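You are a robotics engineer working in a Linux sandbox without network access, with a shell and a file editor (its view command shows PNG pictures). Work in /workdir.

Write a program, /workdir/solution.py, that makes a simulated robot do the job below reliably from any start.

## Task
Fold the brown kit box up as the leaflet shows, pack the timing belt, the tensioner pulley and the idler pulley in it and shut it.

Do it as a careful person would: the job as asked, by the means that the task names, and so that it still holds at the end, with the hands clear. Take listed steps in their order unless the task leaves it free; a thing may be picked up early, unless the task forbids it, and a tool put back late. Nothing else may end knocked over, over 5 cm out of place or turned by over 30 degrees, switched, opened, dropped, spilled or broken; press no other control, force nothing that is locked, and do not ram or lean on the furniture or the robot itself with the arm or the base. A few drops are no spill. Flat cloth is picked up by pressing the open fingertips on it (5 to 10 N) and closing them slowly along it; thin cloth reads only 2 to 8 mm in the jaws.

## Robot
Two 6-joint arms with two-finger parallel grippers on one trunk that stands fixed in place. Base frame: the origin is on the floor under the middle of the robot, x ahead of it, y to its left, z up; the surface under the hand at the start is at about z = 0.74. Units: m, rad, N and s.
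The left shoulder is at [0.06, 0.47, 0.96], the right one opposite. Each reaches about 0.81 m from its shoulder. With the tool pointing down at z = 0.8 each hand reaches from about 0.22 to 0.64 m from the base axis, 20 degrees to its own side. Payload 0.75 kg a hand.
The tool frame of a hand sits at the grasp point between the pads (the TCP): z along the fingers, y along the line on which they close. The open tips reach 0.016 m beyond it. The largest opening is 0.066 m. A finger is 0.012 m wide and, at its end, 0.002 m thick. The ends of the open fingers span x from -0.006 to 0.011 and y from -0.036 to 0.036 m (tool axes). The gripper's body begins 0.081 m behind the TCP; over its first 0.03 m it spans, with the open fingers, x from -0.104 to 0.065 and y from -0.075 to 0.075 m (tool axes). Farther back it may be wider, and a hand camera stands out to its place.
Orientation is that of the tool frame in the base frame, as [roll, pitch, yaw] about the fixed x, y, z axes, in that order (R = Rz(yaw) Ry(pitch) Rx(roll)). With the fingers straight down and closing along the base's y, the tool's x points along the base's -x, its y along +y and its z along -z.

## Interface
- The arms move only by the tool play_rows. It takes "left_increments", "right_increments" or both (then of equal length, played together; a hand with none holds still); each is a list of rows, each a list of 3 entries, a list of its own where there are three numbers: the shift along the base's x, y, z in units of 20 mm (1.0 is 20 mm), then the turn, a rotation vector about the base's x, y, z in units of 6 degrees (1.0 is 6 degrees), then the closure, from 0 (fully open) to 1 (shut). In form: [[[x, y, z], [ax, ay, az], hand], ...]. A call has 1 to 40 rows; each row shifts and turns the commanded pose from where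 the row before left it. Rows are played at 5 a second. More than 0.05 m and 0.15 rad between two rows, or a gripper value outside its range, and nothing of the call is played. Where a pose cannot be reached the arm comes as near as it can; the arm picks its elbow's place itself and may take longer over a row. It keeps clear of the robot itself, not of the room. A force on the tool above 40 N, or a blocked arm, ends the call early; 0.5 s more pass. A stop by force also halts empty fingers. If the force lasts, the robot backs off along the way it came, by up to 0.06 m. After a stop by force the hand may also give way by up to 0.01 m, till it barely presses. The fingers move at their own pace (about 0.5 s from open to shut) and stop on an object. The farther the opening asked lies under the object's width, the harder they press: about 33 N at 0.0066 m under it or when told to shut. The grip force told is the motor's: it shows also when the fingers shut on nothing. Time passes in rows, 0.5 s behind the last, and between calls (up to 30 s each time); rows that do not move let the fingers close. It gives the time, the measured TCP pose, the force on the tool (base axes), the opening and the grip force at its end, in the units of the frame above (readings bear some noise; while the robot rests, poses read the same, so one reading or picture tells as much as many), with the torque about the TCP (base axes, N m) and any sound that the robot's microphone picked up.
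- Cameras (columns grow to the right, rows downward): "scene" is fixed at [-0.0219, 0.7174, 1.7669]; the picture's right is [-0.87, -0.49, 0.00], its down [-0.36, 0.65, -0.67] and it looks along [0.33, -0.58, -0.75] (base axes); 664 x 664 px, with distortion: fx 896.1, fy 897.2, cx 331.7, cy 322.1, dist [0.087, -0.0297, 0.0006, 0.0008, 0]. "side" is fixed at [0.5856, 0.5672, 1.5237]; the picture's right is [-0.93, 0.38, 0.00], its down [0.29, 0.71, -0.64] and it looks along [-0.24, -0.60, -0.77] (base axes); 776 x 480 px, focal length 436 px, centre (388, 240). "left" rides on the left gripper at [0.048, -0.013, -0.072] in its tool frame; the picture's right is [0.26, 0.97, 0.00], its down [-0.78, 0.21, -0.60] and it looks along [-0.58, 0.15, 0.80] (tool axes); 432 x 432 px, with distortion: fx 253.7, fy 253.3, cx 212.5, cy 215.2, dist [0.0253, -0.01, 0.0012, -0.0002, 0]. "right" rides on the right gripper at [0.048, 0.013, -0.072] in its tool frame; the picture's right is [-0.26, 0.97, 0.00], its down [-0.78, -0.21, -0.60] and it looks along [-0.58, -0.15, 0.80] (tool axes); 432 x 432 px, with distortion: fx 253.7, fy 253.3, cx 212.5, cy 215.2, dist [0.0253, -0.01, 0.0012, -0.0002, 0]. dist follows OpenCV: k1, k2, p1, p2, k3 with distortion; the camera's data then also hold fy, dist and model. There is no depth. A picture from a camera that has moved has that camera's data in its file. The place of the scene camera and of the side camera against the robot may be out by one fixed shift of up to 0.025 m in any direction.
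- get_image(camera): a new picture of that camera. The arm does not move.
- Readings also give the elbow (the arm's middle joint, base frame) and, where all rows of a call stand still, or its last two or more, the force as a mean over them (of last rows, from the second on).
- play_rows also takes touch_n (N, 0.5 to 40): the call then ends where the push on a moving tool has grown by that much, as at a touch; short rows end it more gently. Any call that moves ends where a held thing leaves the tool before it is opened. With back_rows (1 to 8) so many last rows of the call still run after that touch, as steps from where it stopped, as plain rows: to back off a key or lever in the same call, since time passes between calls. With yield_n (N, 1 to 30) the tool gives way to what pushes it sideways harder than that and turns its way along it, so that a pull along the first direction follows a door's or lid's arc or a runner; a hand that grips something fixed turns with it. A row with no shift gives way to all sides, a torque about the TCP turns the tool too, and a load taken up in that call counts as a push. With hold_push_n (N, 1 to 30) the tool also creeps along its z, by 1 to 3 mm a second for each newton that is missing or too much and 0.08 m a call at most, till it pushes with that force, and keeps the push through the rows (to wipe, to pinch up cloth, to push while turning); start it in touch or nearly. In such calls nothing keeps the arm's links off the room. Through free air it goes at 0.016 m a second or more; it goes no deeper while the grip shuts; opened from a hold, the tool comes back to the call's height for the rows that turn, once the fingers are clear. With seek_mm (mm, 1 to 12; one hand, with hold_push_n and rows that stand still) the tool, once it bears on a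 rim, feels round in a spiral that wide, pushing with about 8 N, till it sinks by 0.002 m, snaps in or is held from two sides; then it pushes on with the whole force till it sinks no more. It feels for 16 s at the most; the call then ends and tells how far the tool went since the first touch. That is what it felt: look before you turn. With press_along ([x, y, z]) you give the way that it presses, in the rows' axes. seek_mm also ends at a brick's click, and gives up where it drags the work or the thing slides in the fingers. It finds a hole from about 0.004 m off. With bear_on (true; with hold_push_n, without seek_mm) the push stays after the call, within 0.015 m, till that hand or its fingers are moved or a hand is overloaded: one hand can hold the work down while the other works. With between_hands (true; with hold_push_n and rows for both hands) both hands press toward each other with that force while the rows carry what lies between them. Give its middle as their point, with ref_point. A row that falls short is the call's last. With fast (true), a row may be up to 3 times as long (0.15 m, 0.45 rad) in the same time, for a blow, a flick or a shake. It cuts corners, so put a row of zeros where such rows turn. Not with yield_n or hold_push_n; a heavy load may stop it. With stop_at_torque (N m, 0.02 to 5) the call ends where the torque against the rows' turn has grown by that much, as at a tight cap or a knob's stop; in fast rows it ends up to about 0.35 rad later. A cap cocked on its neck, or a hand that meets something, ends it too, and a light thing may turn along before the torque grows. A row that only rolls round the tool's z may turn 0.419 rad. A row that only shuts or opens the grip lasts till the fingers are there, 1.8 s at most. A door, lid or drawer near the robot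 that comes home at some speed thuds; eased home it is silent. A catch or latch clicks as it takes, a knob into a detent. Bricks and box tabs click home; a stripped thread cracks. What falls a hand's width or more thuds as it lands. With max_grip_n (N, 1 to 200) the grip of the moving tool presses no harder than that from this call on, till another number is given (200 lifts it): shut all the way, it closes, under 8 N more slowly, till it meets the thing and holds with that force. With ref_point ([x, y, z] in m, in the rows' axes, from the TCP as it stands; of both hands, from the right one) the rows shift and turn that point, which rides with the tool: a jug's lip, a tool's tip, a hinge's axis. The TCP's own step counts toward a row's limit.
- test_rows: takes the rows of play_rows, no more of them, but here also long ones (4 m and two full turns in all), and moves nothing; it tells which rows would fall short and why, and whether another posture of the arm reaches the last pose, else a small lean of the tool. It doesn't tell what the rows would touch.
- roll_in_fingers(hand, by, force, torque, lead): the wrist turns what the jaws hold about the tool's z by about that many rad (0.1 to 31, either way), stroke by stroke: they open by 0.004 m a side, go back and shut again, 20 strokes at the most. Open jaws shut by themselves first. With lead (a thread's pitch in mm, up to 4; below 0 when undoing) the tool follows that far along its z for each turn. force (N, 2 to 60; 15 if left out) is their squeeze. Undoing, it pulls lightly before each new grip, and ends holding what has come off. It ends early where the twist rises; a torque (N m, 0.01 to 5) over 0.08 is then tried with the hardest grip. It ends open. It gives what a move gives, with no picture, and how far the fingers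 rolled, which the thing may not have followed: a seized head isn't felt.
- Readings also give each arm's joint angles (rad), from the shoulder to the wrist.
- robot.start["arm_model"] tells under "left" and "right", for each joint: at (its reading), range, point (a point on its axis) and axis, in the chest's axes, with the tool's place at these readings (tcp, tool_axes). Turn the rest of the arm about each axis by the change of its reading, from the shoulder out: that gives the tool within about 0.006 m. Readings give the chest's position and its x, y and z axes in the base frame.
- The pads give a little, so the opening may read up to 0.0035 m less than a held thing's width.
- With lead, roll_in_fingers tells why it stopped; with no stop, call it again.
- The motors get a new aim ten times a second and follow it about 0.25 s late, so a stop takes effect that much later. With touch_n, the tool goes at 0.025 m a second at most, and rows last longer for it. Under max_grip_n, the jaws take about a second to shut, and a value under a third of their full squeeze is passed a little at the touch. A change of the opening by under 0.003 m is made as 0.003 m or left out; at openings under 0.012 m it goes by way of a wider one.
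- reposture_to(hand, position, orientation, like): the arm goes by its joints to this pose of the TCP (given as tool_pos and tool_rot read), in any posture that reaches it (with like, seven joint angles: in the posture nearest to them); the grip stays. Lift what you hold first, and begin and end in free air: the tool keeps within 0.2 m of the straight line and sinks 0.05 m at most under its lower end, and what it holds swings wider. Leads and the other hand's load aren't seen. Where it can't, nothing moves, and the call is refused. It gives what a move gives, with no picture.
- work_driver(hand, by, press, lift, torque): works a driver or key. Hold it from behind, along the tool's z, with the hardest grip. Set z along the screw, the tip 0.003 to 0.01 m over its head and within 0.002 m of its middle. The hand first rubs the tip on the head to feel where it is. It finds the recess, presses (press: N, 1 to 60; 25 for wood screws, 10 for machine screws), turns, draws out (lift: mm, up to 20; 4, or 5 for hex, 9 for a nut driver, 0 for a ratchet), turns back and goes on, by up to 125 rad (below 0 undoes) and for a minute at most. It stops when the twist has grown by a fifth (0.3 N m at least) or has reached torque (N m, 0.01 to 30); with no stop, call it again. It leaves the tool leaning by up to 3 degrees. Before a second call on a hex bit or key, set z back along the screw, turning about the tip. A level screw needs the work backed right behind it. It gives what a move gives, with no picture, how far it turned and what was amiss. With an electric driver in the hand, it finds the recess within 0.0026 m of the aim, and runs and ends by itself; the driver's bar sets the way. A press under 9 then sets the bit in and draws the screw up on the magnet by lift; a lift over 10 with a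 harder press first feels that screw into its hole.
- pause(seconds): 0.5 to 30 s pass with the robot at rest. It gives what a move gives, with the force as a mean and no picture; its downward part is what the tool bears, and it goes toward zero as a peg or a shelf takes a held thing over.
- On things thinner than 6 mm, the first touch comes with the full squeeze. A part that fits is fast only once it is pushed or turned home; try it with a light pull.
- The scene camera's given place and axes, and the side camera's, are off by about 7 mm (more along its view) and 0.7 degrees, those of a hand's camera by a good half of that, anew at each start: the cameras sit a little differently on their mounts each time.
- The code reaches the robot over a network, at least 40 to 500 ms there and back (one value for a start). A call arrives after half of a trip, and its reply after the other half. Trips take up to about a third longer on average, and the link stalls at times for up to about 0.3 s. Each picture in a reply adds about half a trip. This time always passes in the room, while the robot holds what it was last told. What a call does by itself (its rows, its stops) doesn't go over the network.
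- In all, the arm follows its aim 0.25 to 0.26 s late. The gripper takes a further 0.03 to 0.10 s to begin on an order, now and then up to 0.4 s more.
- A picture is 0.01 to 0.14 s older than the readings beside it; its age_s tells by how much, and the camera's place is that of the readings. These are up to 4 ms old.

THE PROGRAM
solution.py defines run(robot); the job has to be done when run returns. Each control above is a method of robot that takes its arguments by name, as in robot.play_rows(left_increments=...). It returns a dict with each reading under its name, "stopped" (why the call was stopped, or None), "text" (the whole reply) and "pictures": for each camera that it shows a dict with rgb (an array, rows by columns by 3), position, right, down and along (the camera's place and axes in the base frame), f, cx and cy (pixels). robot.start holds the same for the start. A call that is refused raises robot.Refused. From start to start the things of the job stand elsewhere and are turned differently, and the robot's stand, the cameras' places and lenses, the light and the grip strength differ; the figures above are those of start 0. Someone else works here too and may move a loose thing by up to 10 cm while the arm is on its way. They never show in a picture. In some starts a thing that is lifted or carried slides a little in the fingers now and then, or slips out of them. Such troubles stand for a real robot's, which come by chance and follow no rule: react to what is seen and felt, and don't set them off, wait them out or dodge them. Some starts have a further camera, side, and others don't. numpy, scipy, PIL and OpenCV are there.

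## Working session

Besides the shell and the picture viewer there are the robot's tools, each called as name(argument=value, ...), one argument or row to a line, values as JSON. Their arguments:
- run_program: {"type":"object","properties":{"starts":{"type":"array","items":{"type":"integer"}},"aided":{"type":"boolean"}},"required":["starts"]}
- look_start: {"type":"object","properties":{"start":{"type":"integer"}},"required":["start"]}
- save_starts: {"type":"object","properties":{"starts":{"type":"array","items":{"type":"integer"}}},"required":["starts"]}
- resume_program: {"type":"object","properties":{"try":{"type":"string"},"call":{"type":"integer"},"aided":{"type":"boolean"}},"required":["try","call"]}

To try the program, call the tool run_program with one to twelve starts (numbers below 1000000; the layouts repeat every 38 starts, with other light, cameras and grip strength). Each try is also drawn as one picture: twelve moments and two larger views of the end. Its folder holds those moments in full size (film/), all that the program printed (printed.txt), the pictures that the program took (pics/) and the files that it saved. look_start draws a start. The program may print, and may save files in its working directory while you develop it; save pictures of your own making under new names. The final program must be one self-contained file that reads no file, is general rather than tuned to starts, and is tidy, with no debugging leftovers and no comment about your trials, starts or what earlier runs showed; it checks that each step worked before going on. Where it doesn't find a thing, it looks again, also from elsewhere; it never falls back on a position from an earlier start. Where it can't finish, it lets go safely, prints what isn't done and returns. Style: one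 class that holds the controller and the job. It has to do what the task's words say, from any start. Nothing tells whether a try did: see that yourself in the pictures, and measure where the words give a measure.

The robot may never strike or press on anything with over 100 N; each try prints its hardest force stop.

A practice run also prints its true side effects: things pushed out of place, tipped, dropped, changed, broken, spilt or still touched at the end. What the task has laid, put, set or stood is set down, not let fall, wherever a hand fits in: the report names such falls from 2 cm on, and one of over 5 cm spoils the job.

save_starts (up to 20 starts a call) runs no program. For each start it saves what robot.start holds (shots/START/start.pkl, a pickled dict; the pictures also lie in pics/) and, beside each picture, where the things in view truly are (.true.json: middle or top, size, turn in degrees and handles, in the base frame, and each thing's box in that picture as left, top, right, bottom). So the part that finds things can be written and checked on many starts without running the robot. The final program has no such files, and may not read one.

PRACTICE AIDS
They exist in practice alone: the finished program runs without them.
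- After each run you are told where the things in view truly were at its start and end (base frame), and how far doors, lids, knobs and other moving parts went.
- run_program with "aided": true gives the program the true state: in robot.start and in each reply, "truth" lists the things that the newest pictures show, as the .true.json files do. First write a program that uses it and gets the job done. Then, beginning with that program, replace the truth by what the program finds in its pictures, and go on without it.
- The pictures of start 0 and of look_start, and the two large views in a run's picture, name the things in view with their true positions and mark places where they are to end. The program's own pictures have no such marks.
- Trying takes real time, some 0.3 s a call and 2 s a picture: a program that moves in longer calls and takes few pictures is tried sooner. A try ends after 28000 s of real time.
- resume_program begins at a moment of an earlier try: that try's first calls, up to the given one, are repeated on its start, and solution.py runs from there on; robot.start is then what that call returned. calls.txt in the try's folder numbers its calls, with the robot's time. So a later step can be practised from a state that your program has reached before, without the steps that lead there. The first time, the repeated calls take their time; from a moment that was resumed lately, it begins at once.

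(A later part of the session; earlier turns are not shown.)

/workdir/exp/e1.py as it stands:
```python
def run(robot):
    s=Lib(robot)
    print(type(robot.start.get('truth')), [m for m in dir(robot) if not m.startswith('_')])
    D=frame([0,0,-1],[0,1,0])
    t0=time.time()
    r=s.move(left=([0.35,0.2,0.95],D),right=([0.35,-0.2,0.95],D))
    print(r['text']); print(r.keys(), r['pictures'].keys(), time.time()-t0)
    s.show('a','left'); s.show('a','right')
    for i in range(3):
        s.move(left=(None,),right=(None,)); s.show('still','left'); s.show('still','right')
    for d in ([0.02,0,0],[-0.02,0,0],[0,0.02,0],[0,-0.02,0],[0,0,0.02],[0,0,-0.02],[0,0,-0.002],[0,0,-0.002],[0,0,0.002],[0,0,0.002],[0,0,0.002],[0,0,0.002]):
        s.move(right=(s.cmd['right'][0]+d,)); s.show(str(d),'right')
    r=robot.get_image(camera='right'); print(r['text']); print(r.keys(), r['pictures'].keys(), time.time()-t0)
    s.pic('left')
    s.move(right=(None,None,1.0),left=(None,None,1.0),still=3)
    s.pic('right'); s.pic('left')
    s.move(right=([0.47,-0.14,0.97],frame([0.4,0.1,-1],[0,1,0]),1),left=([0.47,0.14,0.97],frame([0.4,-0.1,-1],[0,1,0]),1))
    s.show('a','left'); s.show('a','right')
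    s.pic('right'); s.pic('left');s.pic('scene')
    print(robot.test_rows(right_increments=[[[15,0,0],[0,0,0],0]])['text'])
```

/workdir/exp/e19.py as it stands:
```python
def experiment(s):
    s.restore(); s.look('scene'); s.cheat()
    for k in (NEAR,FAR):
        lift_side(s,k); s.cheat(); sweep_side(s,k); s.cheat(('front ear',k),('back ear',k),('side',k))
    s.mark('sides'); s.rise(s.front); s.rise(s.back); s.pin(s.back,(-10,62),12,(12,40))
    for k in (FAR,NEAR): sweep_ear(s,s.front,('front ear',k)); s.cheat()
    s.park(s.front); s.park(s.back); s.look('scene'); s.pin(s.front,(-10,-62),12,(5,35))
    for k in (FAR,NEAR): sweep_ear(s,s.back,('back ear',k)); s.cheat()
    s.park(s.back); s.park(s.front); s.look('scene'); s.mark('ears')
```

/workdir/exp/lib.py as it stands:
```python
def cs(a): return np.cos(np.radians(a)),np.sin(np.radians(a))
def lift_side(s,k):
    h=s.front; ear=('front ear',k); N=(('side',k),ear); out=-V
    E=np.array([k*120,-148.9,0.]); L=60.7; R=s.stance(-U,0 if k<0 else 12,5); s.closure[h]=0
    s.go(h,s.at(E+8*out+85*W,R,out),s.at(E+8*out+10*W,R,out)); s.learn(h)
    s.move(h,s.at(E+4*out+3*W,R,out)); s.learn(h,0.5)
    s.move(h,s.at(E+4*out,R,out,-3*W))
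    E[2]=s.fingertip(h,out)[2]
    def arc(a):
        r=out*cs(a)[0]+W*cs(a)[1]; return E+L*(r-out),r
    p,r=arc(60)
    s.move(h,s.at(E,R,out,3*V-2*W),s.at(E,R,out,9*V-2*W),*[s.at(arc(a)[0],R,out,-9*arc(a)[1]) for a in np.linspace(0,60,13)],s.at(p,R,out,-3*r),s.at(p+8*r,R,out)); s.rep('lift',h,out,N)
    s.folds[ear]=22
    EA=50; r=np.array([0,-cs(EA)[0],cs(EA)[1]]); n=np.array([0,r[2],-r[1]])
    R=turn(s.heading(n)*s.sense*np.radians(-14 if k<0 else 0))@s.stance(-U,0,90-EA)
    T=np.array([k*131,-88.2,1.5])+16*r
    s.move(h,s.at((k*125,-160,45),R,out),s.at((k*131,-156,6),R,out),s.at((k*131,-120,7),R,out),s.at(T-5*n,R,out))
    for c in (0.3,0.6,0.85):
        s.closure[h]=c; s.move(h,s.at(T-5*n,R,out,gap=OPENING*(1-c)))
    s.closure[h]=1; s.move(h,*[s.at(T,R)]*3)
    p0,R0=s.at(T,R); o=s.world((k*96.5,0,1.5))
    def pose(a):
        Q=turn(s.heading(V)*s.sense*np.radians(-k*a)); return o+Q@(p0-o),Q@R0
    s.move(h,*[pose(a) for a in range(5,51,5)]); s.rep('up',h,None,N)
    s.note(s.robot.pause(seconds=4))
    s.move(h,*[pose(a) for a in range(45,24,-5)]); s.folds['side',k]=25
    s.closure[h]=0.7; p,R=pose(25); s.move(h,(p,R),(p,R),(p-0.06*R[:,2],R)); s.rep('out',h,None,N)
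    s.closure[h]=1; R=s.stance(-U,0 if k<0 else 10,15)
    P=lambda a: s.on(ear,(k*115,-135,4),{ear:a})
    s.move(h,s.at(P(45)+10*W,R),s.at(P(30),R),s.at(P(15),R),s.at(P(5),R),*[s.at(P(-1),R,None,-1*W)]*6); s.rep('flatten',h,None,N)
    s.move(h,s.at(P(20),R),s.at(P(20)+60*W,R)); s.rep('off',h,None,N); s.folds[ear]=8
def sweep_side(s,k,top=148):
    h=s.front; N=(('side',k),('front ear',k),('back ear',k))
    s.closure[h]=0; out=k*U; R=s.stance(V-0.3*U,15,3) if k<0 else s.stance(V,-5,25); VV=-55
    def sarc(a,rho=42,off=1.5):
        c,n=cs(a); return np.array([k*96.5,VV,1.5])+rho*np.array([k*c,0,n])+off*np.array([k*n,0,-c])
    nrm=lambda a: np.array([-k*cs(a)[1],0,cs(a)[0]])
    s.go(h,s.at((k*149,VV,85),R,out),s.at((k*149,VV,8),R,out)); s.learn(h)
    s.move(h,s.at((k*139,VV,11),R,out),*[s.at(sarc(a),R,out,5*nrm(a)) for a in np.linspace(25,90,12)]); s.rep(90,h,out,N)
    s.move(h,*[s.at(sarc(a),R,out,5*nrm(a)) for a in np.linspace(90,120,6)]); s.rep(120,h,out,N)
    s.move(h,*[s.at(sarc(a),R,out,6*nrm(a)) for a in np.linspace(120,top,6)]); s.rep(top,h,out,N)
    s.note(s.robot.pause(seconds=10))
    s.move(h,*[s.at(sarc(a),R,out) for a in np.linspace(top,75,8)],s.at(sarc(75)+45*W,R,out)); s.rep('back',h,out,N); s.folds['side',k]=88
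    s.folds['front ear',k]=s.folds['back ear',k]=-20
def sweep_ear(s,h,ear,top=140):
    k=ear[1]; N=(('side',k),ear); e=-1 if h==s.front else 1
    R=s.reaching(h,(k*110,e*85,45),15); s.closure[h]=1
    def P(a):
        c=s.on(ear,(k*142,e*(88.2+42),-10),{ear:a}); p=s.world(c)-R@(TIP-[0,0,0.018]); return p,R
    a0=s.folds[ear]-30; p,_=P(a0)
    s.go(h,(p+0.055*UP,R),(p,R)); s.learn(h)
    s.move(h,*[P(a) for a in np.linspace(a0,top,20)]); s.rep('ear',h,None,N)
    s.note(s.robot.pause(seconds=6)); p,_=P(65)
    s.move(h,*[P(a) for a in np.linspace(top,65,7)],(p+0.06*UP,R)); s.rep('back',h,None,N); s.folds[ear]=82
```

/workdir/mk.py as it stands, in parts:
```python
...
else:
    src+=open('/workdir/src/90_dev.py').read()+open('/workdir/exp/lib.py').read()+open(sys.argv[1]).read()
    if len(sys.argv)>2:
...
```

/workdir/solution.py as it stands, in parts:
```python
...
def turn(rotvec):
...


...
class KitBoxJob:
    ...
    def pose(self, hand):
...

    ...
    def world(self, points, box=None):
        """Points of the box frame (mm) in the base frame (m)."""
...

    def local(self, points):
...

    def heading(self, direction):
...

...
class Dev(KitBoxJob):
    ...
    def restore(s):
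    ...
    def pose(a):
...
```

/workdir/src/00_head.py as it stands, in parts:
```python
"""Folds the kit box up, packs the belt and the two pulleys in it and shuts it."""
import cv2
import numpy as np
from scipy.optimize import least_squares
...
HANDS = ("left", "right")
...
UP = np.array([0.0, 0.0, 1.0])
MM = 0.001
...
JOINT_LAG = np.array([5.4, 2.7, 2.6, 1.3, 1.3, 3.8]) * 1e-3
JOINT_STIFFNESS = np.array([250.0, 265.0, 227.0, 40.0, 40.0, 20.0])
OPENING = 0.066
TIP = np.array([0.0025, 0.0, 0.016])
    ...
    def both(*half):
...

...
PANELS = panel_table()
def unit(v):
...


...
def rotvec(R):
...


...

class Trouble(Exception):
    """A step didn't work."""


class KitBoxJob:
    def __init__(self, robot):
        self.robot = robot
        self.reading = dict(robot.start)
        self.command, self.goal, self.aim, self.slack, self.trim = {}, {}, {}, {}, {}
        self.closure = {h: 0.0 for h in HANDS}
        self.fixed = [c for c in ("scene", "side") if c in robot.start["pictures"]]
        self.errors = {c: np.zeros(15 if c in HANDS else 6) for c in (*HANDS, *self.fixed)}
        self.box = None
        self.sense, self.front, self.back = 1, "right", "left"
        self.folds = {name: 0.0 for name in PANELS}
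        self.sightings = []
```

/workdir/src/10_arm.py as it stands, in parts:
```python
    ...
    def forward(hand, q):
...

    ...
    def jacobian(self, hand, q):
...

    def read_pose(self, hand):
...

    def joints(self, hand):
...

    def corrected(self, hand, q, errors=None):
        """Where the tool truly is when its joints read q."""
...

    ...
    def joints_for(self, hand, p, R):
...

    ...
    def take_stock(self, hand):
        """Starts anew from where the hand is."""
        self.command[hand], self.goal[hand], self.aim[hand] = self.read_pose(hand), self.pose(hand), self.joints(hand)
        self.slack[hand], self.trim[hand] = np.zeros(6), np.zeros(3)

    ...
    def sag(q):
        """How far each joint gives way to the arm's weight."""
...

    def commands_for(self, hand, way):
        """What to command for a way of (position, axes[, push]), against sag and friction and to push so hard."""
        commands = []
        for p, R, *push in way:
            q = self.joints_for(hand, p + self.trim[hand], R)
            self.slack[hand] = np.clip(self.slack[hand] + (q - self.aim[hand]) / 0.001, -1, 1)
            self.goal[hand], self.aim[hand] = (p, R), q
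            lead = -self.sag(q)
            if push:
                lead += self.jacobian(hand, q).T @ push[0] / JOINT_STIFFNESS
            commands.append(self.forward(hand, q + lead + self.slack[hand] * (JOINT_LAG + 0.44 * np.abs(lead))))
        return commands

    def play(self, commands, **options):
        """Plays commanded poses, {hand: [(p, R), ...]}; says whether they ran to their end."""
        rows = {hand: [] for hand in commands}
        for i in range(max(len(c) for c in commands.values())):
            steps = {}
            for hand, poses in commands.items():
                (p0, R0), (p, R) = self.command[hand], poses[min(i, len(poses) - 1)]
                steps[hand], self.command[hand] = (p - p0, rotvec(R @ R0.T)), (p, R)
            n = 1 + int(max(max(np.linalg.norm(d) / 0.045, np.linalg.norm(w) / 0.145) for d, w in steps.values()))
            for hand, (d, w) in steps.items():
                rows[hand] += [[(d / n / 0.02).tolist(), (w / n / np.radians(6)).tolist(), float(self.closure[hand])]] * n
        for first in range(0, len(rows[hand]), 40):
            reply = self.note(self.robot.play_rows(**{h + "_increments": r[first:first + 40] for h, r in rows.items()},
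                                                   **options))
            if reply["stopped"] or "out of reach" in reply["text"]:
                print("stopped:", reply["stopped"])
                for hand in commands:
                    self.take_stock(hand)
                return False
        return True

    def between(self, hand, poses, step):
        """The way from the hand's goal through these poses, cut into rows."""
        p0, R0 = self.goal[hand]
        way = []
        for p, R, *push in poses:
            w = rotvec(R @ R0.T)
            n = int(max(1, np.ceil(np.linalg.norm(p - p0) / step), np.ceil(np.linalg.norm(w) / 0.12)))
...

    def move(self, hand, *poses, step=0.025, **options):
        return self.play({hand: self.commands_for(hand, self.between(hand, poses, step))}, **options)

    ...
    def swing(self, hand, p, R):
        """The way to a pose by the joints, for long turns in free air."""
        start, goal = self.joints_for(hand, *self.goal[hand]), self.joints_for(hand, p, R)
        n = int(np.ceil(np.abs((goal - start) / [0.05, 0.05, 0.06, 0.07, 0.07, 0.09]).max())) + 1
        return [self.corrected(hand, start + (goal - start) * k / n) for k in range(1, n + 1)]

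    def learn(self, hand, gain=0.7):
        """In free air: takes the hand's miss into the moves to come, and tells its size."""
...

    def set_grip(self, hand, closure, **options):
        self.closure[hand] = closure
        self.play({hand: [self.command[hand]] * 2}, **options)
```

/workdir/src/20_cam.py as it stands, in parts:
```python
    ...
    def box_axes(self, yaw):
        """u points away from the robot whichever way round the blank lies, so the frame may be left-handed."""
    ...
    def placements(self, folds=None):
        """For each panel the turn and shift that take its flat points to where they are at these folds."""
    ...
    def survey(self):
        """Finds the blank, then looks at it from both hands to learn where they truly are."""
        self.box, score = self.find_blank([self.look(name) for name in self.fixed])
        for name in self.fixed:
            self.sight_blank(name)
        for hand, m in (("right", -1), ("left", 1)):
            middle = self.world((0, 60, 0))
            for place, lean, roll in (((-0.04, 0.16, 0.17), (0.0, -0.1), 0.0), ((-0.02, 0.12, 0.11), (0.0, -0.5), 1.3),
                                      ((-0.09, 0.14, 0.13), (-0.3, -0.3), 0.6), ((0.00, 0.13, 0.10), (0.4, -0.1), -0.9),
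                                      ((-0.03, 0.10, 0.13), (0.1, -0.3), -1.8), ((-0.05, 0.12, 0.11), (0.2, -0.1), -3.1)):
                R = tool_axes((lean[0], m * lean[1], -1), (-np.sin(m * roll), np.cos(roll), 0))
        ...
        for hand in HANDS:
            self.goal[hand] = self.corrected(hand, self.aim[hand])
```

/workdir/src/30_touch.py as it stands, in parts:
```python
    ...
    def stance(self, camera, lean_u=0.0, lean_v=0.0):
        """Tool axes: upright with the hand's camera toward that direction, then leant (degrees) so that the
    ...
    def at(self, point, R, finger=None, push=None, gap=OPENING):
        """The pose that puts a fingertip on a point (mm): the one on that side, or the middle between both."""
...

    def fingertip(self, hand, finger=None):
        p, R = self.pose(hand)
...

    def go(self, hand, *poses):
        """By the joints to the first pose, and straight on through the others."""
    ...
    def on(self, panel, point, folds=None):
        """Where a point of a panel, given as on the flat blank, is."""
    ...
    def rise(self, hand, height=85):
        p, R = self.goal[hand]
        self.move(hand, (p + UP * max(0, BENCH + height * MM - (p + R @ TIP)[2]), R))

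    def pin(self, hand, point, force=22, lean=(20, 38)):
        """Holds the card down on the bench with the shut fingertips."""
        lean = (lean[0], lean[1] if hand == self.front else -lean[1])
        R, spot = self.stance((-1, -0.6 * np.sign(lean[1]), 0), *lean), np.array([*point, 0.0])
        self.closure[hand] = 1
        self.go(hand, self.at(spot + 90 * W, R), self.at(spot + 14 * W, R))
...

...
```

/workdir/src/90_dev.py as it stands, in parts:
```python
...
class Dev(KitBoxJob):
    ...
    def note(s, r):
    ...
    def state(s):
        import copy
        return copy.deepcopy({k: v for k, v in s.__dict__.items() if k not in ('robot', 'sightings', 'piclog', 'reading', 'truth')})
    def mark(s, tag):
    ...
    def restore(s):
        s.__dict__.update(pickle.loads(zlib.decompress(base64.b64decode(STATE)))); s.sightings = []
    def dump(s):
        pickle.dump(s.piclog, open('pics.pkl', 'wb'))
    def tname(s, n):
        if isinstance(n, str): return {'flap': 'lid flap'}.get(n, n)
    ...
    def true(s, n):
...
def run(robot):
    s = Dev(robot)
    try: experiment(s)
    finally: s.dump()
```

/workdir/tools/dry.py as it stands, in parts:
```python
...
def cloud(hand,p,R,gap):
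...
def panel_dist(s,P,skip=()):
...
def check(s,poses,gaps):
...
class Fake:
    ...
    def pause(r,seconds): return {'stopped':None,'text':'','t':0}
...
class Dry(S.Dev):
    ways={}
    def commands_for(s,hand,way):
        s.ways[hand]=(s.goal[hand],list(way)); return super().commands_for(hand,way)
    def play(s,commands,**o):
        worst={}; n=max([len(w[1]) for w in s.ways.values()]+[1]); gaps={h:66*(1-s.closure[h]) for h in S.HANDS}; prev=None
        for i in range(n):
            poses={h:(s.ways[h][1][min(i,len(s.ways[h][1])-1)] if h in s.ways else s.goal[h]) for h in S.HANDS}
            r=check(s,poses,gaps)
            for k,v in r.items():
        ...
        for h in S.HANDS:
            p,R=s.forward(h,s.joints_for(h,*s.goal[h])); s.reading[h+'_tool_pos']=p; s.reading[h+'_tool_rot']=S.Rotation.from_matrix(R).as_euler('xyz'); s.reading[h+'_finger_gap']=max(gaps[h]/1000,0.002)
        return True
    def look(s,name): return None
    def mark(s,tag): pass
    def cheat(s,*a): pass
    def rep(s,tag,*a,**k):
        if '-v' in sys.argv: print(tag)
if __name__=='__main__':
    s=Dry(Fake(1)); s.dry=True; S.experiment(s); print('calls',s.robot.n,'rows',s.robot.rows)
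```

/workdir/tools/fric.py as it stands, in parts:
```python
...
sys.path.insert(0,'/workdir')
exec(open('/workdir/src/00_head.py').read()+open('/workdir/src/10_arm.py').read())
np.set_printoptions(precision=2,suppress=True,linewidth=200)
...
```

```bash
cd /workdir && cat > src/40_fold.py <<'E'

    # -------------------------------------------------------------------- folding

    def swung(self, panel, angle):
        """The way out along a panel from its crease, and its inner face's normal, at a fold angle."""
        R = self.placements({panel: angle})[panel][0]
        return R @ PANELS[panel][2], R[:, 2]

    def pick_up_edge(self, hand, edge, inward, radius, angle, R):
        """Presses a fingertip against a flat edge and raises that by friction, on an arc about its crease."""
        out = -inward
        self.closure[hand] = 0
        self.go(hand, self.at(edge + 8 * out + 85 * W, R, out), self.at(edge + 8 * out + 10 * W, R, out))
        self.learn(hand)
        self.move(hand, self.at(edge + 5 * out + 3 * W, R, out), self.at(edge + 5 * out, R, out, -5 * W))
        start = edge + W * self.fingertip(hand, out)[2]
        self.move(hand, *[self.at(start, R, out, push * inward - 4 * W) for push in (4, 7, 10)])
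        touch = self.fingertip(hand, out)
        print('   touch', touch - edge, start[2])
        rays = [out * np.cos(a) + W * np.sin(a) for a in np.radians(np.arange(0, angle + 1, 5))]
        arc = [touch + radius * (ray - out) for ray in rays]
        self.move(hand, *[self.at(p, R, out, -9 * ray) for p, ray in zip(arc, rays)],
                  self.at(arc[-1], R, out, -3 * rays[-1]), self.at(arc[-1] + 8 * rays[-1], R, out))

    def sweep_way(self, panel, edge, R, angles, force):
        """Poses in which the outer fingertip bears on a panel near a point of its edge, at these fold angles."""
        out = PANELS[panel][2]
        along = np.cross(W, out)
        down = R[:, 2] @ self.box_axes(self.box[2])
        down = unit(down - along * (down @ along))
        pad = np.cross(along, down) * -np.sign(np.cross(along, down) @ out)
        way = []
        for angle in angles:
            ray, normal = self.swung(panel, angle)
            corner = self.on(panel, edge, {panel: angle})
            if down @ normal < 0:
                way.append(self.at(corner + down * np.clip((3 - corner[2]) / down[2], 0, 12), R, out, force * pad))
            else:
                way.append(self.at(corner - 9 * ray, R, out, force * normal))
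        return way
E
python3 - <<'E'
l=open('/workdir/exp/lib.py').read()
a=l.index("    E=np.array([k*120"); b=l.index("    s.folds[ear]=22")
l=l[:a]+"""    for i in range(3):
        s.pick_up_edge(h,np.array([k*118,-148.9,0.]),V,60.7,60,s.stance(-U,0 if k<0 else 12,5)); s.rep('lift',h,out,N)
        if not s.true(ear)<15: break
    need(s,ear,15)
"""+l[b:]
a=l.index("def sweep_side"); b=l.index("def sweep_ear")
l=l[:a]+"""def need(s,n,lo):
    if not hasattr(s,'dry') and not s.true(n)>=lo: raise Trouble(f'{n} {s.true(n)}')
def sweep_side(s,k,top=148):
    h=s.front; N=(('side',k),('front ear',k),('back ear',k)); side=N[0]; need(s,side,14)
    s.closure[h]=0; out=k*U; R=s.stance(V-0.3*U,15,3) if k<0 else s.stance(V,-8,25); E=np.array([k*144.7,-55,0])
    s.go(h,s.at(E+7*out+85*W,R,out),s.at(E+7*out+5*W,R,out)); s.learn(h)
    s.move(h,*s.sweep_way(side,E,R,(18,22),1),*s.sweep_way(side,E,R,(26,30,35),3),*s.sweep_way(side,E,R,range(40,91,5),5)); s.rep(90,h,out,N); need(s,side,70)
    s.move(h,*s.sweep_way(side,E,R,range(95,121,5),5)); s.rep(120,h,out,N)
    s.move(h,*s.sweep_way(side,E,R,np.linspace(125,top,6),6)); s.rep(top,h,out,N); need(s,side,125)
    s.note(s.robot.pause(seconds=10))
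    way=s.sweep_way(side,E,R,np.linspace(top,75,8),0)
    s.move(h,*way,(way[-1][0]+0.05*UP,R)); s.rep('back',h,out,N); s.folds['side',k]=88
    s.folds['front ear',k]=s.folds['back ear',k]=-20
"""+l[b:]
l=l.replace("s.rep('back',h,None,N); s.folds[ear]=82","s.rep('back',h,None,N); s.folds[ear]=82; need(s,ear,60)")
open('/workdir/exp/lib.py','w').write(l)
d=open('/workdir/src/90_dev.py').read()
d=d.replace("    try: experiment(s)\n","    try: experiment(s)\n    except Trouble as e: print('TROUBLE',e); s.look('scene'); s.mark('fail')\n")
open('/workdir/src/90_dev.py','w').write(d)
E
./mk.py exp/e19.py 027_start1 pin && python3 tools/dry.py
```

```text
resume 027_start1 [['37', '81.3', 's', 'pause']]
   touch [0. 0. 0.] 1.1102230246251565e-13
  ! lift_side:636 rjoint 2@3/11 q4
   touch [-0. -0. -0.] -3.3306690738754696e-13
calls 64 rows 644
```

resume_program(
  try="027_start1",
  call=37,
  aided=true,
)

```text
start 1: the program ran to its end; ended at 131 s after 22 calls; force stops 1, the hardest at 40 N; side effects: kit box left side is still touched; picture: runs/029_start1/film.png
truly, at the start (base frame, m): brown kit box middle [0.435, -0.091, 0.741], turned -3.0 degrees; timing belt middle [0.381, 0.353, 0.751], turned -1.0 degrees; brown kit box inside top [0.435, -0.089, 0.743], turned -3.0 degrees; tensioner pulley middle [0.606, -0.284, 0.751], turned -124.0 degrees; idler pulley middle [0.423, -0.333, 0.751], turned -152.0 degrees; brown kit box left front ear middle [0.308, -0.201, 0.741], turned to -0.0 degrees (shut 90.0, open 0.0); brown kit box wall top middle [0.427, -0.234, 0.741], turned to -0.0 degrees (shut 90.0, open 0.0); brown kit box front wall middle [0.428, -0.207, 0.741], turned to -0.0 degrees (shut 90.0, open 0.0); brown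 kit box inner wall middle [0.425, -0.261, 0.741], turned to 0.0 degrees (shut 90.0, open 0.0); brown kit box left side middle [0.315, -0.084, 0.741], turned to 0.0 degrees (shut 90.0, open 0.0); brown kit box left back ear middle [0.322, 0.031, 0.741], turned to 0.0 degrees (shut 90.0, open 0.0); brown kit box right front ear middle [0.549, -0.216, 0.741], turned to -0.0 degrees (shut 90.0, open 0.0); brown kit box left lid wing middle [0.339, 0.145, 0.741], turned to 0.0 degrees (shut 90.0, open 0.0); brown kit box right side middle [0.556, -0.098, 0.741], turned to 0.0 degrees (shut 90.0, open 0.0); brown kit box back wall middle [0.442, 0.024, 0.741], turned to -0.0 degrees (shut 90.0, open 0.0); brown kit box lid middle [0.449, 0.135, 0.741], turned to 0.0 degrees (shut 90.0, open 0.0)
truly, at the end (base frame, m): brown kit box middle [0.47, -0.087, 0.742], turned 2.0 degrees; timing belt middle [0.381, 0.353, 0.751], turned -1.0 degrees; brown kit box inside top [0.47, -0.086, 0.743], turned 2.0 degrees; tensioner pulley middle [0.606, -0.284, 0.751], turned -124.0 degrees; idler pulley middle [0.423, -0.333, 0.751], turned -152.0 degrees; brown kit box left side middle [0.363, -0.091, 0.763], turned to 64.5 degrees (shut 90.0, open 0.0); brown kit box left front ear middle [0.372, -0.207, 0.766], turned to 10.6 degrees (shut 90.0, open 0.0); brown kit box back wall middle [0.467, 0.028, 0.742], turned to 0.0 degrees (shut 90.0, open 0.0); brown kit box left back ear middle [0.36, 0.025, 0.763], turned to 0.0 degrees (shut 90.0, open 0.0); brown kit box front wall middle [0.474, -0.203, 0.742], turned to -0.0 degrees (shut 90.0, open 0.0); brown kit box wall top middle [0.475, -0.23, 0.742], turned to 0.7 degrees (shut 90.0, open 0.0); brown kit box right side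 middle [0.591, -0.083, 0.742], turned to 0.0 degrees (shut 90.0, open 0.0); brown kit box inner wall middle [0.476, -0.257, 0.742], turned to 1.2 degrees (shut 90.0, open 0.0); brown kit box right back ear middle [0.587, 0.032, 0.742], turned to 0.8 degrees (shut 90.0, open 0.0); brown kit box lid middle [0.463, 0.139, 0.741], turned to 0.0 degrees (shut 90.0, open 0.0); brown kit box left lid wing middle [0.352, 0.139, 0.742], turned to 0.0 degrees (shut 90.0, open 0.0)
truly, parts that move: brown kit box left front ear turns from 90 (shut) to 0 (open) degrees: -0 at the start, -1.3 to 50.3 on the way, 10.6 at the end; brown kit box wall top turns from 90 (shut) to 0 (open) degrees: -0 at the start, -0 to 0.7 on the way, 0.7 at the end; brown kit box front wall turns from 90 (shut) to 0 (open) degrees: -0 at the start, -2.2 to -0 on the way, -0 at the end; brown kit box inner wall turns from 90 (shut) to 0 (open) degrees: 0 at the start, 0 to 1.2 on the way, 1.2 at the end; brown kit box left side turns from 90 (shut) to 0 (open) degrees: 0 at the start, 0 to 109.4 on the way, 64.5 at the end; brown kit box left back ear turns from 90 (shut) to 0 (open) degrees: 0 at the start, 0 to 0 on the way, 0 at the end; brown kit box right front ear turns from 90 (shut) to 0 (open) degrees: -0 at the start, -0 to -0 on the way, 0 at the end; brown kit box left lid wing turns from 90 (shut) to 0 (open) degrees: 0 at the start, 0 to 0 on the way, 0 at the end
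   touch [ 0.3 -0.4 -1. ] -0.7177043102236658
lift: tip [-118.5 -124.3   56.3] e[-0.6 -1.2 -2.3] F [ 1.5  2.4 -2.7] box [ 0. -1.  1.] -0 t0 | 0.0 21.8
up: tip [-111.3  -99.4   38.4] e[-2.  -0.9  2.6] F [-5.  -3.9  6.6] box [ 1. -1.  1.] -0 t0 | 48.5 50.2
out: tip [-118.1 -135.3   73.5] e[-1.1  0.6 -0.2] F [ 3.1  3.  -3.6] box [ 1. -1.  1.] -0 t0 | 24.0 27.3
flatten: tip [-113.8 -133.2   10.9] e[-1.2  1.8  0. ] F [ 0.7 -0.2  3.7] box [ 1. -1.  1.] -0 t0 | 20.1 -1.3
off: tip [-106.4 -132.    85.3] e[-0.9 -0.7 -0.7] F [-0.6 -0.1 -2.7] box [ 1. -1.  1.] -0 t0 | 19.2 10.3
90: tip [-103.3  -53.8   40.2] e[-5.1  1.4 -0.7] F [-7.9 -4.7  1.1] box [0. 0. 1.] 1 t0 | 81.2 10.5 0.0
120: tip [-83.3 -52.4  38.6] e[-5.   2.8  2.4] F [-7.3 -4.7  5.9] box [1. 0. 2.] 1 t0 | 109.4 10.2 0.0
   >> stopped in row 4 (left hand): the force on the tool passed its limit at 40 N (the readings are from after the stop); the commanded pose is now the measured one
stopped: stopped in row 4 (left hand): the force on the tool passed its limit at 40 N (the readings are from after the stop); the commanded pose is now the measured one
148: tip [-77.9 -52.5  32.9] e[0. 0. 0.] F [ 1.5  2.2 -1.7] box [21.  5.  2.] 5 t0 | 84.5 10.4 0.0
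TROUBLE ('side', -1) 84.5
```

```bash
cd /workdir && cat >> tools/dry.py <<'E'
E
python3 - <<'E'
d=open('/workdir/tools/dry.py').read()
d=d.replace("if __name__","""def pushed(s,hand,pose,gap,panel,angles):
    \"first angle of the list from which on the fingers no longer cut the panel\"
    F=cloud(hand,*pose[:2],gap)[0]; keep=s.folds[panel]; last=None
    for a in angles:
        s.folds[panel]=a
        if panel_dist(s,F,[n for n in S.PANELS if n!=panel])[0]<0.3: last=a
    s.folds[panel]=keep; return last
if __name__""")
open('/workdir/tools/dry.py','w').write(d)
E
cat > tools/t8.py <<'E'
from dry import *
from solution import U,V,W,turn
s=Dry(Fake(1)); s.restore()
for k in (-1,1):
    side=('side',k); ear=('front ear',k); out=k*U
    R=s.stance(-V,15,3) if k<0 else s.stance(V,-8,25); E=np.array([k*144.7,-55,0])
    A=s.on(side,E-9*out,{side:88})
    for phi in (0,30,60,70,80,90):
      for off in (0,) if phi==0 else (9*np.sin(np.radians(phi)),):
        R2=turn(R[:,2]*np.radians(-k*phi))@R
        f=np.sign(R[:,1]@s.heading(out)); pose=(s.world(A+off*out)-R2@(S.TIP+[0,f*0.033,0]),R2)
        a=pushed(s,'right',pose,66,side,range(60,110)); s.folds[side]=a or 88
        b=pushed(s,'right',pose,66,ear,range(50,-50,-1))
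        print(k,phi,off,a,b,s.local(pose[0]+R2@(S.TIP-[0,f*0.033,0])))
E
cd tools && python3 t8.py
```

```text
-1 0 0 88 None [-35.6 -55.4  57.7]
-1 30 4.499999999999999 85 None [-48.4 -88.3  53.7]
-1 60 7.794228634059947 84 33 [ -74.9 -112.3   46.3]
-1 70 8.457233587073175 84 10 [ -85.6 -117.1   43.3]
-1 80 8.863269777109872 84 -10 [ -96.7 -120.    40.3]
-1 90 9.0 84 -30 [-107.9 -120.9   37.3]
1 0 0 88 None [ 33.9 -56.8  49. ]
1 30 4.499999999999999 85 None [ 46.3 -86.5  34. ]
1 60 7.794228634059947 85 10 [  72.8 -107.8   20.8]
1 70 8.457233587073175 85 -7 [  83.7 -111.9   17.5]
1 80 8.863269777109872 85 -22 [  95.1 -114.3   14.8]
1 90 9.0 85 -35 [ 106.5 -114.9   13. ]
```

```bash
cd /workdir && python3 - <<'E'
l=open('/workdir/exp/lib.py').read()
a=l.index("    s.closure[h]=1; R=s.stance(-U,0 if k<0 else 10,15)"); b=l.index("def need")
l=l[:a]+"    s.folds[ear]=27; s.rise(h)\n"+l[b:]
l=l.replace("R=s.stance(V-0.3*U,15,3) if k<0 else s.stance(V,-8,25); E=","R=s.stance(-V,15,3) if k<0 else s.stance(V,-8,25); E=")
l=l.replace("*s.sweep_way(side,E,R,(18,22),1),*s.sweep_way(side,E,R,(26,30,35),3),*s.sweep_way(side,E,R,range(40,91,5),5)); s.rep(90,h,out,N); need(s,side,70)",
"""*s.sweep_way(side,E,R,(20,24),1),*s.sweep_way(side,E,R,(28,32,36),3),*s.sweep_way(side,E,R,range(40,91,5),5)); s.rep(90,h,out,N); need(s,side,70)
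    s.folds[side]=88; A=s.on(side,E-9*out)
    tw=[s.at(A+6*cs(phi)[1]*out,turn(R[:,2]*np.radians(-k*s.sense*phi))@R,out+V,-5*out) for phi in np.linspace(0,86 if k<0 else 80,14)]
    s.move(h,*tw); s.rep('twist',h,out+V,N); s.move(h,*tw[::-2],tw[0]); s.rep('untwist',h,out,N)""")
open('/workdir/exp/lib.py','w').write(l)
E
./mk.py exp/e19.py 027_start1 pin && python3 tools/dry.py
```

```text
resume 027_start1 [['37', '81.3', 's', 'pause']]
   touch [0. 0. 0.] 1.1102230246251565e-13
  ! lift_side:636 rjoint 2@3/11 q4
  ! sweep_side:659 hands 9@5/6 L[ -67  -24 -126] R[-118  -24 -103]
  ! sweep_side:662 hands 9@0/11 L[ -67  -24 -126] R[-118  -24 -103]
  ! pick_up_edge:537 hands 15@6/27 L[-118  -24 -148] R[-111   24 -103]
   touch [-0. -0. -0.] -3.3306690738754696e-13
calls 66 rows 680
```

```bash
cd /workdir && sed -i 's/-0.6 \* np.sign(lean\[1\])/-0.3 * np.sign(lean[1])/' src/30_touch.py && sed -i "s/    for k in (NEAR,FAR):\$/    s.pin(s.back,(0,45),20); s.mark('pin')\n    for k in (NEAR,FAR):/" exp/e19.py && ./mk.py exp/e19.py 014_start1 cal && python3 tools/dry.py
```

```text
resume 014_start1 [['33', '73.2', 's', 'pause']]
   touch [0. 0. 0.] 1.1102230246251565e-13
  ! lift_side:636 rjoint 2@3/11 q4
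  ! sweep_side:659 hands 14@5/6 L[ -27  -75 -105] R[-111  -24 -103]
  ! sweep_side:662 hands 14@0/11 L[ -27  -75 -105] R[-111  -24 -103]
   touch [-0. -0. -0.] -3.3306690738754696e-13
calls 68 rows 702
```

```bash
cd /workdir && sed -i 's/E=np.array(\[k\*144.7,-55,0\])/E=np.array([k*144.7,-60,0])/' exp/lib.py && sed -i 's/s.pin(s.back,(0,45),20)/s.pin(s.back,(5,50),20)/' exp/e19.py && ./mk.py exp/e19.py 014_start1 cal && python3 tools/dry.py
```

```text
resume 014_start1 [['33', '73.2', 's', 'pause']]
   touch [0. 0. 0.] 1.1102230246251565e-13
  ! lift_side:636 rjoint 2@3/11 q4
  ! sweep_side:659 hands 18@5/6 L[ -27  -75 -105] R[-118  -24 -103]
  ! sweep_side:662 hands 18@0/11 L[ -27  -75 -105] R[-118  -24 -103]
   touch [-0. -0. -0.] -3.3306690738754696e-13
calls 68 rows 701
```

resume_program(
  try="014_start1",
  call=33,
  aided=true,
)

```text
start 1: the program ran to its end; ended at 324 s after 82 calls; force stops 0; side effects: none; picture: runs/030_start1/film.png
truly, at the start (base frame, m): brown kit box middle [0.435, -0.091, 0.741], turned -3.0 degrees; timing belt middle [0.381, 0.353, 0.751], turned -1.0 degrees; brown kit box inside top [0.435, -0.089, 0.743], turned -3.0 degrees; tensioner pulley middle [0.606, -0.284, 0.751], turned -124.0 degrees; idler pulley middle [0.423, -0.333, 0.751], turned -152.0 degrees; brown kit box left front ear middle [0.308, -0.201, 0.741], turned to -0.0 degrees (shut 90.0, open 0.0); brown kit box wall top middle [0.427, -0.234, 0.741], turned to -0.0 degrees (shut 90.0, open 0.0); brown kit box front wall middle [0.428, -0.207, 0.741], turned to -0.0 degrees (shut 90.0, open 0.0); brown kit box inner wall middle [0.425, -0.261, 0.741], turned to 0.0 degrees (shut 90.0, open 0.0); brown kit box left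 side middle [0.315, -0.084, 0.741], turned to 0.0 degrees (shut 90.0, open 0.0); brown kit box left back ear middle [0.322, 0.031, 0.741], turned to 0.0 degrees (shut 90.0, open 0.0); brown kit box right front ear middle [0.549, -0.216, 0.741], turned to -0.0 degrees (shut 90.0, open 0.0); brown kit box left lid wing middle [0.339, 0.145, 0.741], turned to 0.0 degrees (shut 90.0, open 0.0); brown kit box right side middle [0.556, -0.098, 0.741], turned to 0.0 degrees (shut 90.0, open 0.0); brown kit box back wall middle [0.442, 0.024, 0.741], turned to -0.0 degrees (shut 90.0, open 0.0); brown kit box lid middle [0.449, 0.135, 0.741], turned to 0.0 degrees (shut 90.0, open 0.0)
truly, at the end (base frame, m): brown kit box middle [0.431, -0.092, 0.742], turned -6.0 degrees; timing belt middle [0.381, 0.353, 0.751], turned -1.0 degrees; brown kit box inside top [0.431, -0.09, 0.743], turned -6.0 degrees; tensioner pulley middle [0.606, -0.284, 0.751], turned -124.0 degrees; idler pulley middle [0.423, -0.333, 0.751], turned -152.0 degrees; brown kit box inner wall middle [0.412, -0.261, 0.742], turned to -0.0 degrees (shut 90.0, open 0.0); brown kit box wall top middle [0.415, -0.234, 0.742], turned to -0.0 degrees (shut 90.0, open 0.0); brown kit box lid flap middle [0.468, 0.238, 0.741], turned to 0.0 degrees (shut 90.0, open 0.0); brown kit box left front ear middle [0.351, -0.175, 0.769], turned to 83.8 degrees (shut 90.0, open 0.0); brown kit box front wall middle [0.418, -0.207, 0.742], turned to 0.0 degrees (shut 90.0, open 0.0); brown kit box right front ear middle [0.496, -0.194, 0.773], turned to 78.0 degrees (shut 90.0, open 0.0); compound bottle middle [0.375, 0.805, 0.79], turned -90.0 degrees; glaze bottle middle [0.305, 0.81, 0.795], turned -90.0 degrees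; brown kit box left lid wing middle [0.346, 0.148, 0.742], turned to 0.0 degrees (shut 90.0, open 0.0); polish bottle middle [0.445, 0.815, 0.795], turned -90.0 degrees; brown kit box lid middle [0.456, 0.133, 0.741], turned to -0.0 degrees (shut 90.0, open 0.0)
truly, parts that move: brown kit box left front ear turns from 90 (shut) to 0 (open) degrees: -0 at the start, -20.2 to 142.8 on the way, 83.8 at the end; brown kit box wall top turns from 90 (shut) to 0 (open) degrees: -0 at the start, -0 to -0 on the way, -0 at the end; brown kit box front wall turns from 90 (shut) to 0 (open) degrees: -0 at the start, -0 to -0 on the way, 0 at the end; brown kit box inner wall turns from 90 (shut) to 0 (open) degrees: 0 at the start, 0 to 0 on the way, -0 at the end; brown kit box left side turns from 90 (shut) to 0 (open) degrees: 0 at the start, 0 to 140.4 on the way, 83.6 at the end; brown kit box left back ear turns from 90 (shut) to 0 (open) degrees: 0 at the start, -12.3 to 135.8 on the way, 79.5 at the end; brown kit box right front ear turns from 90 (shut) to 0 (open) degrees: -0 at the start, -20.7 to 134.1 on the way, 78 at the end; brown kit box left lid wing turns from 90 (shut) to 0 (open) degrees: 0 at the start, 0 to 0 on the way, 0 at the end
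 2.6  2.  -3.1] box [ 1. -1.  1.] -0 t0 | 24.2 27.5
90: tip [-102.8  -57.1   37.5] e[-4.6  3.3 -3.4] F [-9.3 -6.4  0.9] box [ 1. -1.  1.] 1 t0 | 78.3 27.5 0.0
twist: tip [-109.5  -54.    39.3] e[-3.   6.  -1.3] F [ 1.7  6.5 -4.6] box [ 1. -1.  1.] 1 t0 | 77.1 -20.2 0.0
untwist: tip [-102.   -57.    38.5] e[-2.7  3.1 -2.1] F [-5.8 -5.   2.5] box [ 2. -1.  1.] 2 t0 | 78.8 -4.0 0.0
120: tip [-79.8 -55.8  35.9] e[-1.7  4.1 -0.2] F [-6.3 -4.6  3.9] box [ 2. -1.  1.] 2 t0 | 112.1 -3.8 0.0
148: tip [-65.8 -55.8  26.3] e[-1.8  4.1  2.9] F [-4.8 -3.5 10.5] box [ 2. -1.  1.] 2 t0 | 137.6 -5.9 -4.7
back: tip [-108.   -59.    83.5] e[-0.7  1.1 -2.6] F [ 0.1 -0.4 -2.8] box [ 2. -1.  1.] 2 t0 | 83.2 -3.5 -0.5
   touch [0.6 1.  0.4] 0.45383359220163566
lift: tip [ 118.6 -123.3   58.7] e[ 0.2 -1.8 -1.2] F [ 6.6  4.2 -2.2] box [0. 0. 1.] 1 t0 | 1.0 21.2
up: tip [ 110.8 -100.1   33.7] e[ 1.5 -1.5 -2. ] F [1.9 1.2 1.1] box [0. 0. 1.] -0 t0 | 48.4 50.0
out: tip [ 104.3 -137.8   65.8] e[ 1.2 -0.7 -3.1] F [ 4.6  0.9 -3.7] box [-1. -1.  1.] -0 t0 | 23.9 25.1
90: tip [ 98.3 -66.1  33.3] e[ 0.3 -5.7 -7. ] F [10.8  2.9 -4.9] box [-4. -1.  1.] -1 t0 | 82.1 25.1 0.1
twist: tip [ 99.1 -62.2  37.4] e[-6.2 -2.2 -3.1] F [-1.4  0.3  0.5] box [-4. -2.  1.] -1 t0 | 90.1 -20.7 0.1
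untwist: tip [ 95.3 -66.8  35.5] e[-3.8 -6.8 -4.4] F [ 6.5  0.3 -4.4] box [-5. -2.  1.] -1 t0 | 85.5 -3.7 0.1
120: tip [ 83.6 -66.7  35.2] e[ 5.2 -6.3 -1.1] F [9.4 2.6 0.3] box [-5. -2.  1.] -1 t0 | 105.2 -3.6 0.1
148: tip [ 69.4 -65.9  25.2] e[ 5.  -5.6  1.3] F [6.7 1.3 9.1] box [-5. -2.  1.] -1 t0 | 136.4 -4.2 -3.0
back: tip [108.9 -61.3  83.8] e[ 0.2 -1.5 -2. ] F [ 0.2  0.2 -2.8] box [-5. -2.  1.] -1 t0 | 81.9 -3.3 -0.6
ear: tip [ 68.9 -63.7  32.3] e[-2.2 -3.  -1.9] F [-4.1 -4.4  1.1] box [-2.  3.  1.] 1 t0 | 77.8 132.7
back: tip [  71.8 -113.1   90.2] e[-1.9  0.4 -3.6] F [ 0.5  0.1 -3.7] box [-2.  3.  1.] 1 t0 | 73.9 78.1
ear: tip [-62.1 -61.8  32.6] e[ 1.8 -2.3 -0.9] F [-2.6 -5.9  1.8] box [1. 0. 1.] 1 t0 | 91.9 142.7
back: tip [ -67.1 -111.8   90.4] e[-0.6  0.6 -2.8] F [ 0.2  0.8 -2.4] box [1. 0. 1.] 1 t0 | 82.4 83.9
ear: tip [76.  57.9 35.1] e[-0.3  1.5 -2.5] F [-6.7  7.3  2.5] box [-0.  2.  1.] 1 t0 | 73.3 145.7
back: tip [ 80.3 110.9  94.6] e[ 1.4  1.6 -2.7] F [-0.9 -0.3 -2.1] box [-0.  2.  1.] 1 t0 | 73.3 86.2
ear: tip [-58.6  61.5  33.2] e[ 4.9  1.9 -0.3] F [-5.3  8.   2.1] box [0. 0. 1.] 1 t0 | 91.6 134.8
back: tip [-65.2 112.4  90.4] e[ 0.9 -0.2 -2.8] F [-0.5 -0.9 -3. ] box [0. 0. 1.] 1 t0 | 83.6 79.6
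```

```bash
cd /workdir && python3 - <<'E'
h=open('src/00_head.py').read()
h=h.replace('import cv2\n','from typing import NamedTuple\n\nimport cv2\n',1)
h=h.replace('class Trouble(','''class Pose(NamedTuple):
    """Where a tool is to be, how hard it is to push there (N) and, if that is to change, its opening."""
    p: np.ndarray
    R: np.ndarray
    push: np.ndarray = np.zeros(3)
    gap: float = None

    def shifted(self, by):
        return Pose(self.p + by, self.R)


class Trouble(''')
h=h.replace("self.closure = {h: 0.0 for h in HANDS}","self.gap = {h: OPENING for h in HANDS}")
open('src/00_head.py','w').write(h)
a=open('src/10_arm.py').read()
i=a.index('    def commands_for'); j=a.index('    def move(self')
a=a[:i]+'''    def commands_for(self, hand, way):
        """What to command along a way of poses, against sag and friction and to push as hard as they say."""
        commands = []
        for p, R, push, gap in way:
            q = self.joints_for(hand, p + self.trim[hand], R)
            self.slack[hand] = np.clip(self.slack[hand] + (q - self.aim[hand]) / 0.001, -1, 1)
            self.goal[hand], self.aim[hand] = Pose(p, R), q
            self.gap[hand] = self.gap[hand] if gap is None else gap
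            lead = self.jacobian(hand, q).T @ push / JOINT_STIFFNESS - self.sag(q)
            commands.append((*self.forward(hand, q + lead + self.slack[hand] * (JOINT_LAG + 0.44 * np.abs(lead))),
                             self.gap[hand]))
        return commands

    def play(self, commands, **options):
        """Plays commands, {hand: [(p, R, gap), ...]}; says whether they ran to their end."""
        rows = {hand: [] for hand in commands}
        for i in range(max(len(c) for c in commands.values())):
            steps = {}
            for hand, poses in commands.items():
                (p0, R0), (p, R, gap) = self.command[hand], poses[min(i, len(poses) - 1)]
                steps[hand], self.command[hand] = (p - p0, rotvec(R @ R0.T), gap), (p, R)
            n = 1 + int(max(max(np.linalg.norm(d) / 0.045, np.linalg.norm(w) / 0.145) for d, w, _ in steps.values()))
            for hand, (d, w, gap) in steps.items():
                closure = float(np.clip(1 - gap / OPENING, 0, 1))
                rows[hand] += [[(d / n / 0.02).tolist(), (w / n / np.radians(6)).tolist(), closure]] * n
        for first in range(0, len(rows[hand]), 40):
            reply = self.note(self.robot.play_rows(**{h + "_increments": r[first:first + 40] for h, r in rows.items()},
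                                                   **options))
            if reply["stopped"] or "out of reach" in reply["text"]:
                for hand in commands:
                    self.take_stock(hand)
                return False
        return True

    def between(self, hand, poses, step):
        """The way from the hand's goal through these poses, cut into rows."""
        p0, R0 = self.goal[hand][:2]
        way = []
        for p, R, *rest in poses:
            w = rotvec(R @ R0.T)
            n = int(max(1, np.ceil(np.linalg.norm(p - p0) / step), np.ceil(np.linalg.norm(w) / 0.12)))
            way += [Pose(p0 + (p - p0) * k / n, turn(w * k / n) @ R0, *rest) for k in range(1, n + 1)]
            p0, R0 = p, R
        return way

'''+a[j:]
a=a.replace("self.read_pose(hand), self.pose(hand), self.joints(hand)","self.read_pose(hand), Pose(*self.pose(hand)), self.joints(hand)")
a=a.replace("self.joints_for(hand, *self.goal[hand]), ","self.joints_for(hand, *self.goal[hand][:2]), ")
a=a[:a.index("    def set_grip")]+'''    def set_grip(self, hand, gap, **options):
        self.gap[hand] = gap
        self.play({hand: [(*self.command[hand], gap)] * 2}, **options)
'''
open('src/10_arm.py','w').write(a)
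c=open('src/20_cam.py').read().replace("self.goal[hand] = self.corrected(hand, self.aim[hand])","self.goal[hand] = Pose(*self.corrected(hand, self.aim[hand]))")
open('src/20_cam.py','w').write(c)
t=open('src/30_touch.py').read()
i=t.index('    def at('); j=t.index('    def fingertip')
t=t[:i]+'''    def at(self, point, R, finger=None, push=(0, 0, 0), gap=None):
        """The pose that puts a fingertip on a point (mm): the one on that side, or the middle between both."""
        side = 0 if finger is None else np.sign(R[:, 1] @ self.heading(finger))
        tip = TIP + [0, side * (OPENING if gap is None else max(gap, 0)) / 2, 0]
        return Pose(self.world(point) - R @ tip, R, self.heading(push), gap)

'''+t[j:]
t=t.replace("p, R = self.goal[hand]\n","p, R = self.goal[hand][:2]\n").replace("self.closure[hand] = 1","self.gap[hand] = 0")
open('src/30_touch.py','w').write(t)
f=open('src/40_fold.py').read().replace("self.closure[hand] = 0","self.gap[hand] = OPENING")
open('src/40_fold.py','w').write(f)
l=open('exp/lib.py').read()
l=l.replace("""    for c in (0.3,0.6,0.85):
        s.closure[h]=c; s.move(h,s.at(T-5*n,R,out,gap=OPENING*(1-c)))
    s.closure[h]=1; s.move(h,*[s.at(T,R)]*3)
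    p0,R0=s.at(T,R);""","""    s.move(h,*[s.at(T-5*n,R,out,gap=g) for g in (0.055,0.044,0.033,0.022,0.013)],*[s.at(T,R,gap=0)]*4)
    p0,R0=s.at(T,R)[:2];""")
l=l.replace("s.closure[h]=0.7","s.gap[h]=0.02").replace("s.closure[h]=0;","s.gap[h]=OPENING;").replace("s.closure[h]=1","s.gap[h]=0")
open('exp/lib.py','w').write(l)
d=open('src/90_dev.py').read()
d=d.replace("s.sightings = []\n","""s.sightings = []
        if hasattr(s, 'closure'): s.gap = {h: OPENING * (1 - c) for h, c in s.__dict__.pop('closure').items()}
        s.goal = {h: Pose(*g) for h, g in s.goal.items()}
""").replace("return copy.deepcopy({k: v","return copy.deepcopy({k: {h: tuple(g) for h, g in v.items()} if k == 'goal' else v")
open('src/90_dev.py','w').write(d)
d=open('tools/dry.py').read()
d=d.replace("s.ways[hand]=(s.goal[hand],list(way)); return","""g=s.gap[hand]; G=[]
        for w in way: g=g if w.gap is None else w.gap; G.append(g)
        s.ways[hand]=(G,list(way)); return""")
d=d.replace("gaps={h:66*(1-s.closure[h]) for h in S.HANDS}; prev","prev").replace("            r=check(","            gaps={h:1000*(s.ways[h][0][min(i,len(s.ways[h][0])-1)] if h in s.ways else s.gap[h]) for h in S.HANDS}\n            r=check(")
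d=d.replace("s.joints_for(h,*s.goal[h])","s.joints_for(h,*s.goal[h][:2])")
open('tools/dry.py','w').write(d)
E
cat >> exp/lib.py <<'E'
FN=('front wall','wall top','inner wall',('side',-1),('side',1),('front ear',-1),('front ear',1))
def lift_front(s):
    h=s.front
    for i in range(2):
        s.pick_up_edge(h,np.array([0,-193.4,0.]),V,101.8,40,s.stance(-U,0,12)); s.rep('lift',h,-V,FN)
        if not s.true('front wall')<8: break
    need(s,'front wall',8); s.folds['front wall']=14
def roll_way(s,f,t):
    folds={'front wall':f,'wall top':t/2,'inner wall':t/2}
    B=s.on('inner wall',(0,-182,0),folds); n=s.placements(folds)['inner wall'][0][:,2]
    lean=np.interp(f+t,(90,180,225,260),(40,22,10,2)); R=s.stance(-U,0,lean)
    B=B-2*V*np.interp(t,(60,120),(1,0))
    gap=np.clip((B[1]+93.1)/cs(lean)[0],0,66)*MM
    push=n*np.interp(f+t,(30,90,120),(1,2.5,5))
    if t>90: push=push*W
    return s.at(B,R,V,push,gap)
def roll_front(s):
    h=s.front; s.gap[h]=0; R=s.stance(-U,0,40)
    s.move(h,s.at((0,-200,70),R),s.at((0,-205,7),R),s.at((0,-188,9),R))
    s.move(h,*[roll_way(s,f,0) for f in range(15,86,5)]); s.rep('85',h,V,FN)
    for lo,hi in ((0,30),(30,60),(60,90),(90,120),(120,150),(150,180)):
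        s.move(h,*[roll_way(s,90,t) for t in np.linspace(lo,hi,5)]); s.rep(hi,h,V,FN); print('     gap',s.reading[h+'_finger_gap'],s.gap[h],s.reading[h+'_grip_force'])
        if hi in (90,150): s.look(s.back); s.look(h)
    s.set_grip(h,0); s.rep('pinch',h,V,FN); print(s.reading[h+'_finger_gap'])
    s.set_grip(h,0.03); s.rise(h); s.rep('off',h,V,FN)
E
cat > exp/e20.py <<'E'
def experiment(s):
    s.restore(); s.look('scene'); s.cheat(*FN,('back ear',-1),('back ear',1))
    s.pin(s.back,(0,30),20,(15,33)); lift_front(s); s.mark('lifted'); s.cheat(); roll_front(s); s.look('scene'); s.look(s.back); s.mark('front')
E
./mk.py exp/e20.py 030_start1 ears && python3 tools/dry.py
```

```text
resume 030_start1 [['115', '323.6', 's', 'pause']]
  ! pin:531 lbody 9@25/26 ('back ear', -1)
  ! pin:533 lbody 0@1/3 ('back ear', -1)
   touch [ 0. -0.  0.] -1.1102230246251565e-13
     gap 0.021452645917720965 0.021452645917720965 0.0
     gap 0.037394186452445306 0.037394186452445306 0.0
     gap 0.04415264052788899 0.04415264052788899 0.0
     gap 0.04016247424898533 0.04016247424898533 0.0
     gap 0.027300103991295156 0.027300103991295156 0.0
     gap 0.009705912579698588 0.009705912579698588 0.0
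0.002
calls 17 rows 120
```

```bash
cd /workdir && sed -i 's/s.pin(s.back,(0,30),20,(15,33))/s.pin(s.back,(15,55),20,(12,30))/' exp/e20.py && ./mk.py exp/e20.py 030_start1 ears && python3 tools/dry.py | grep '!'
```

```text
resume 030_start1 [['115', '323.6', 's', 'pause']]
```

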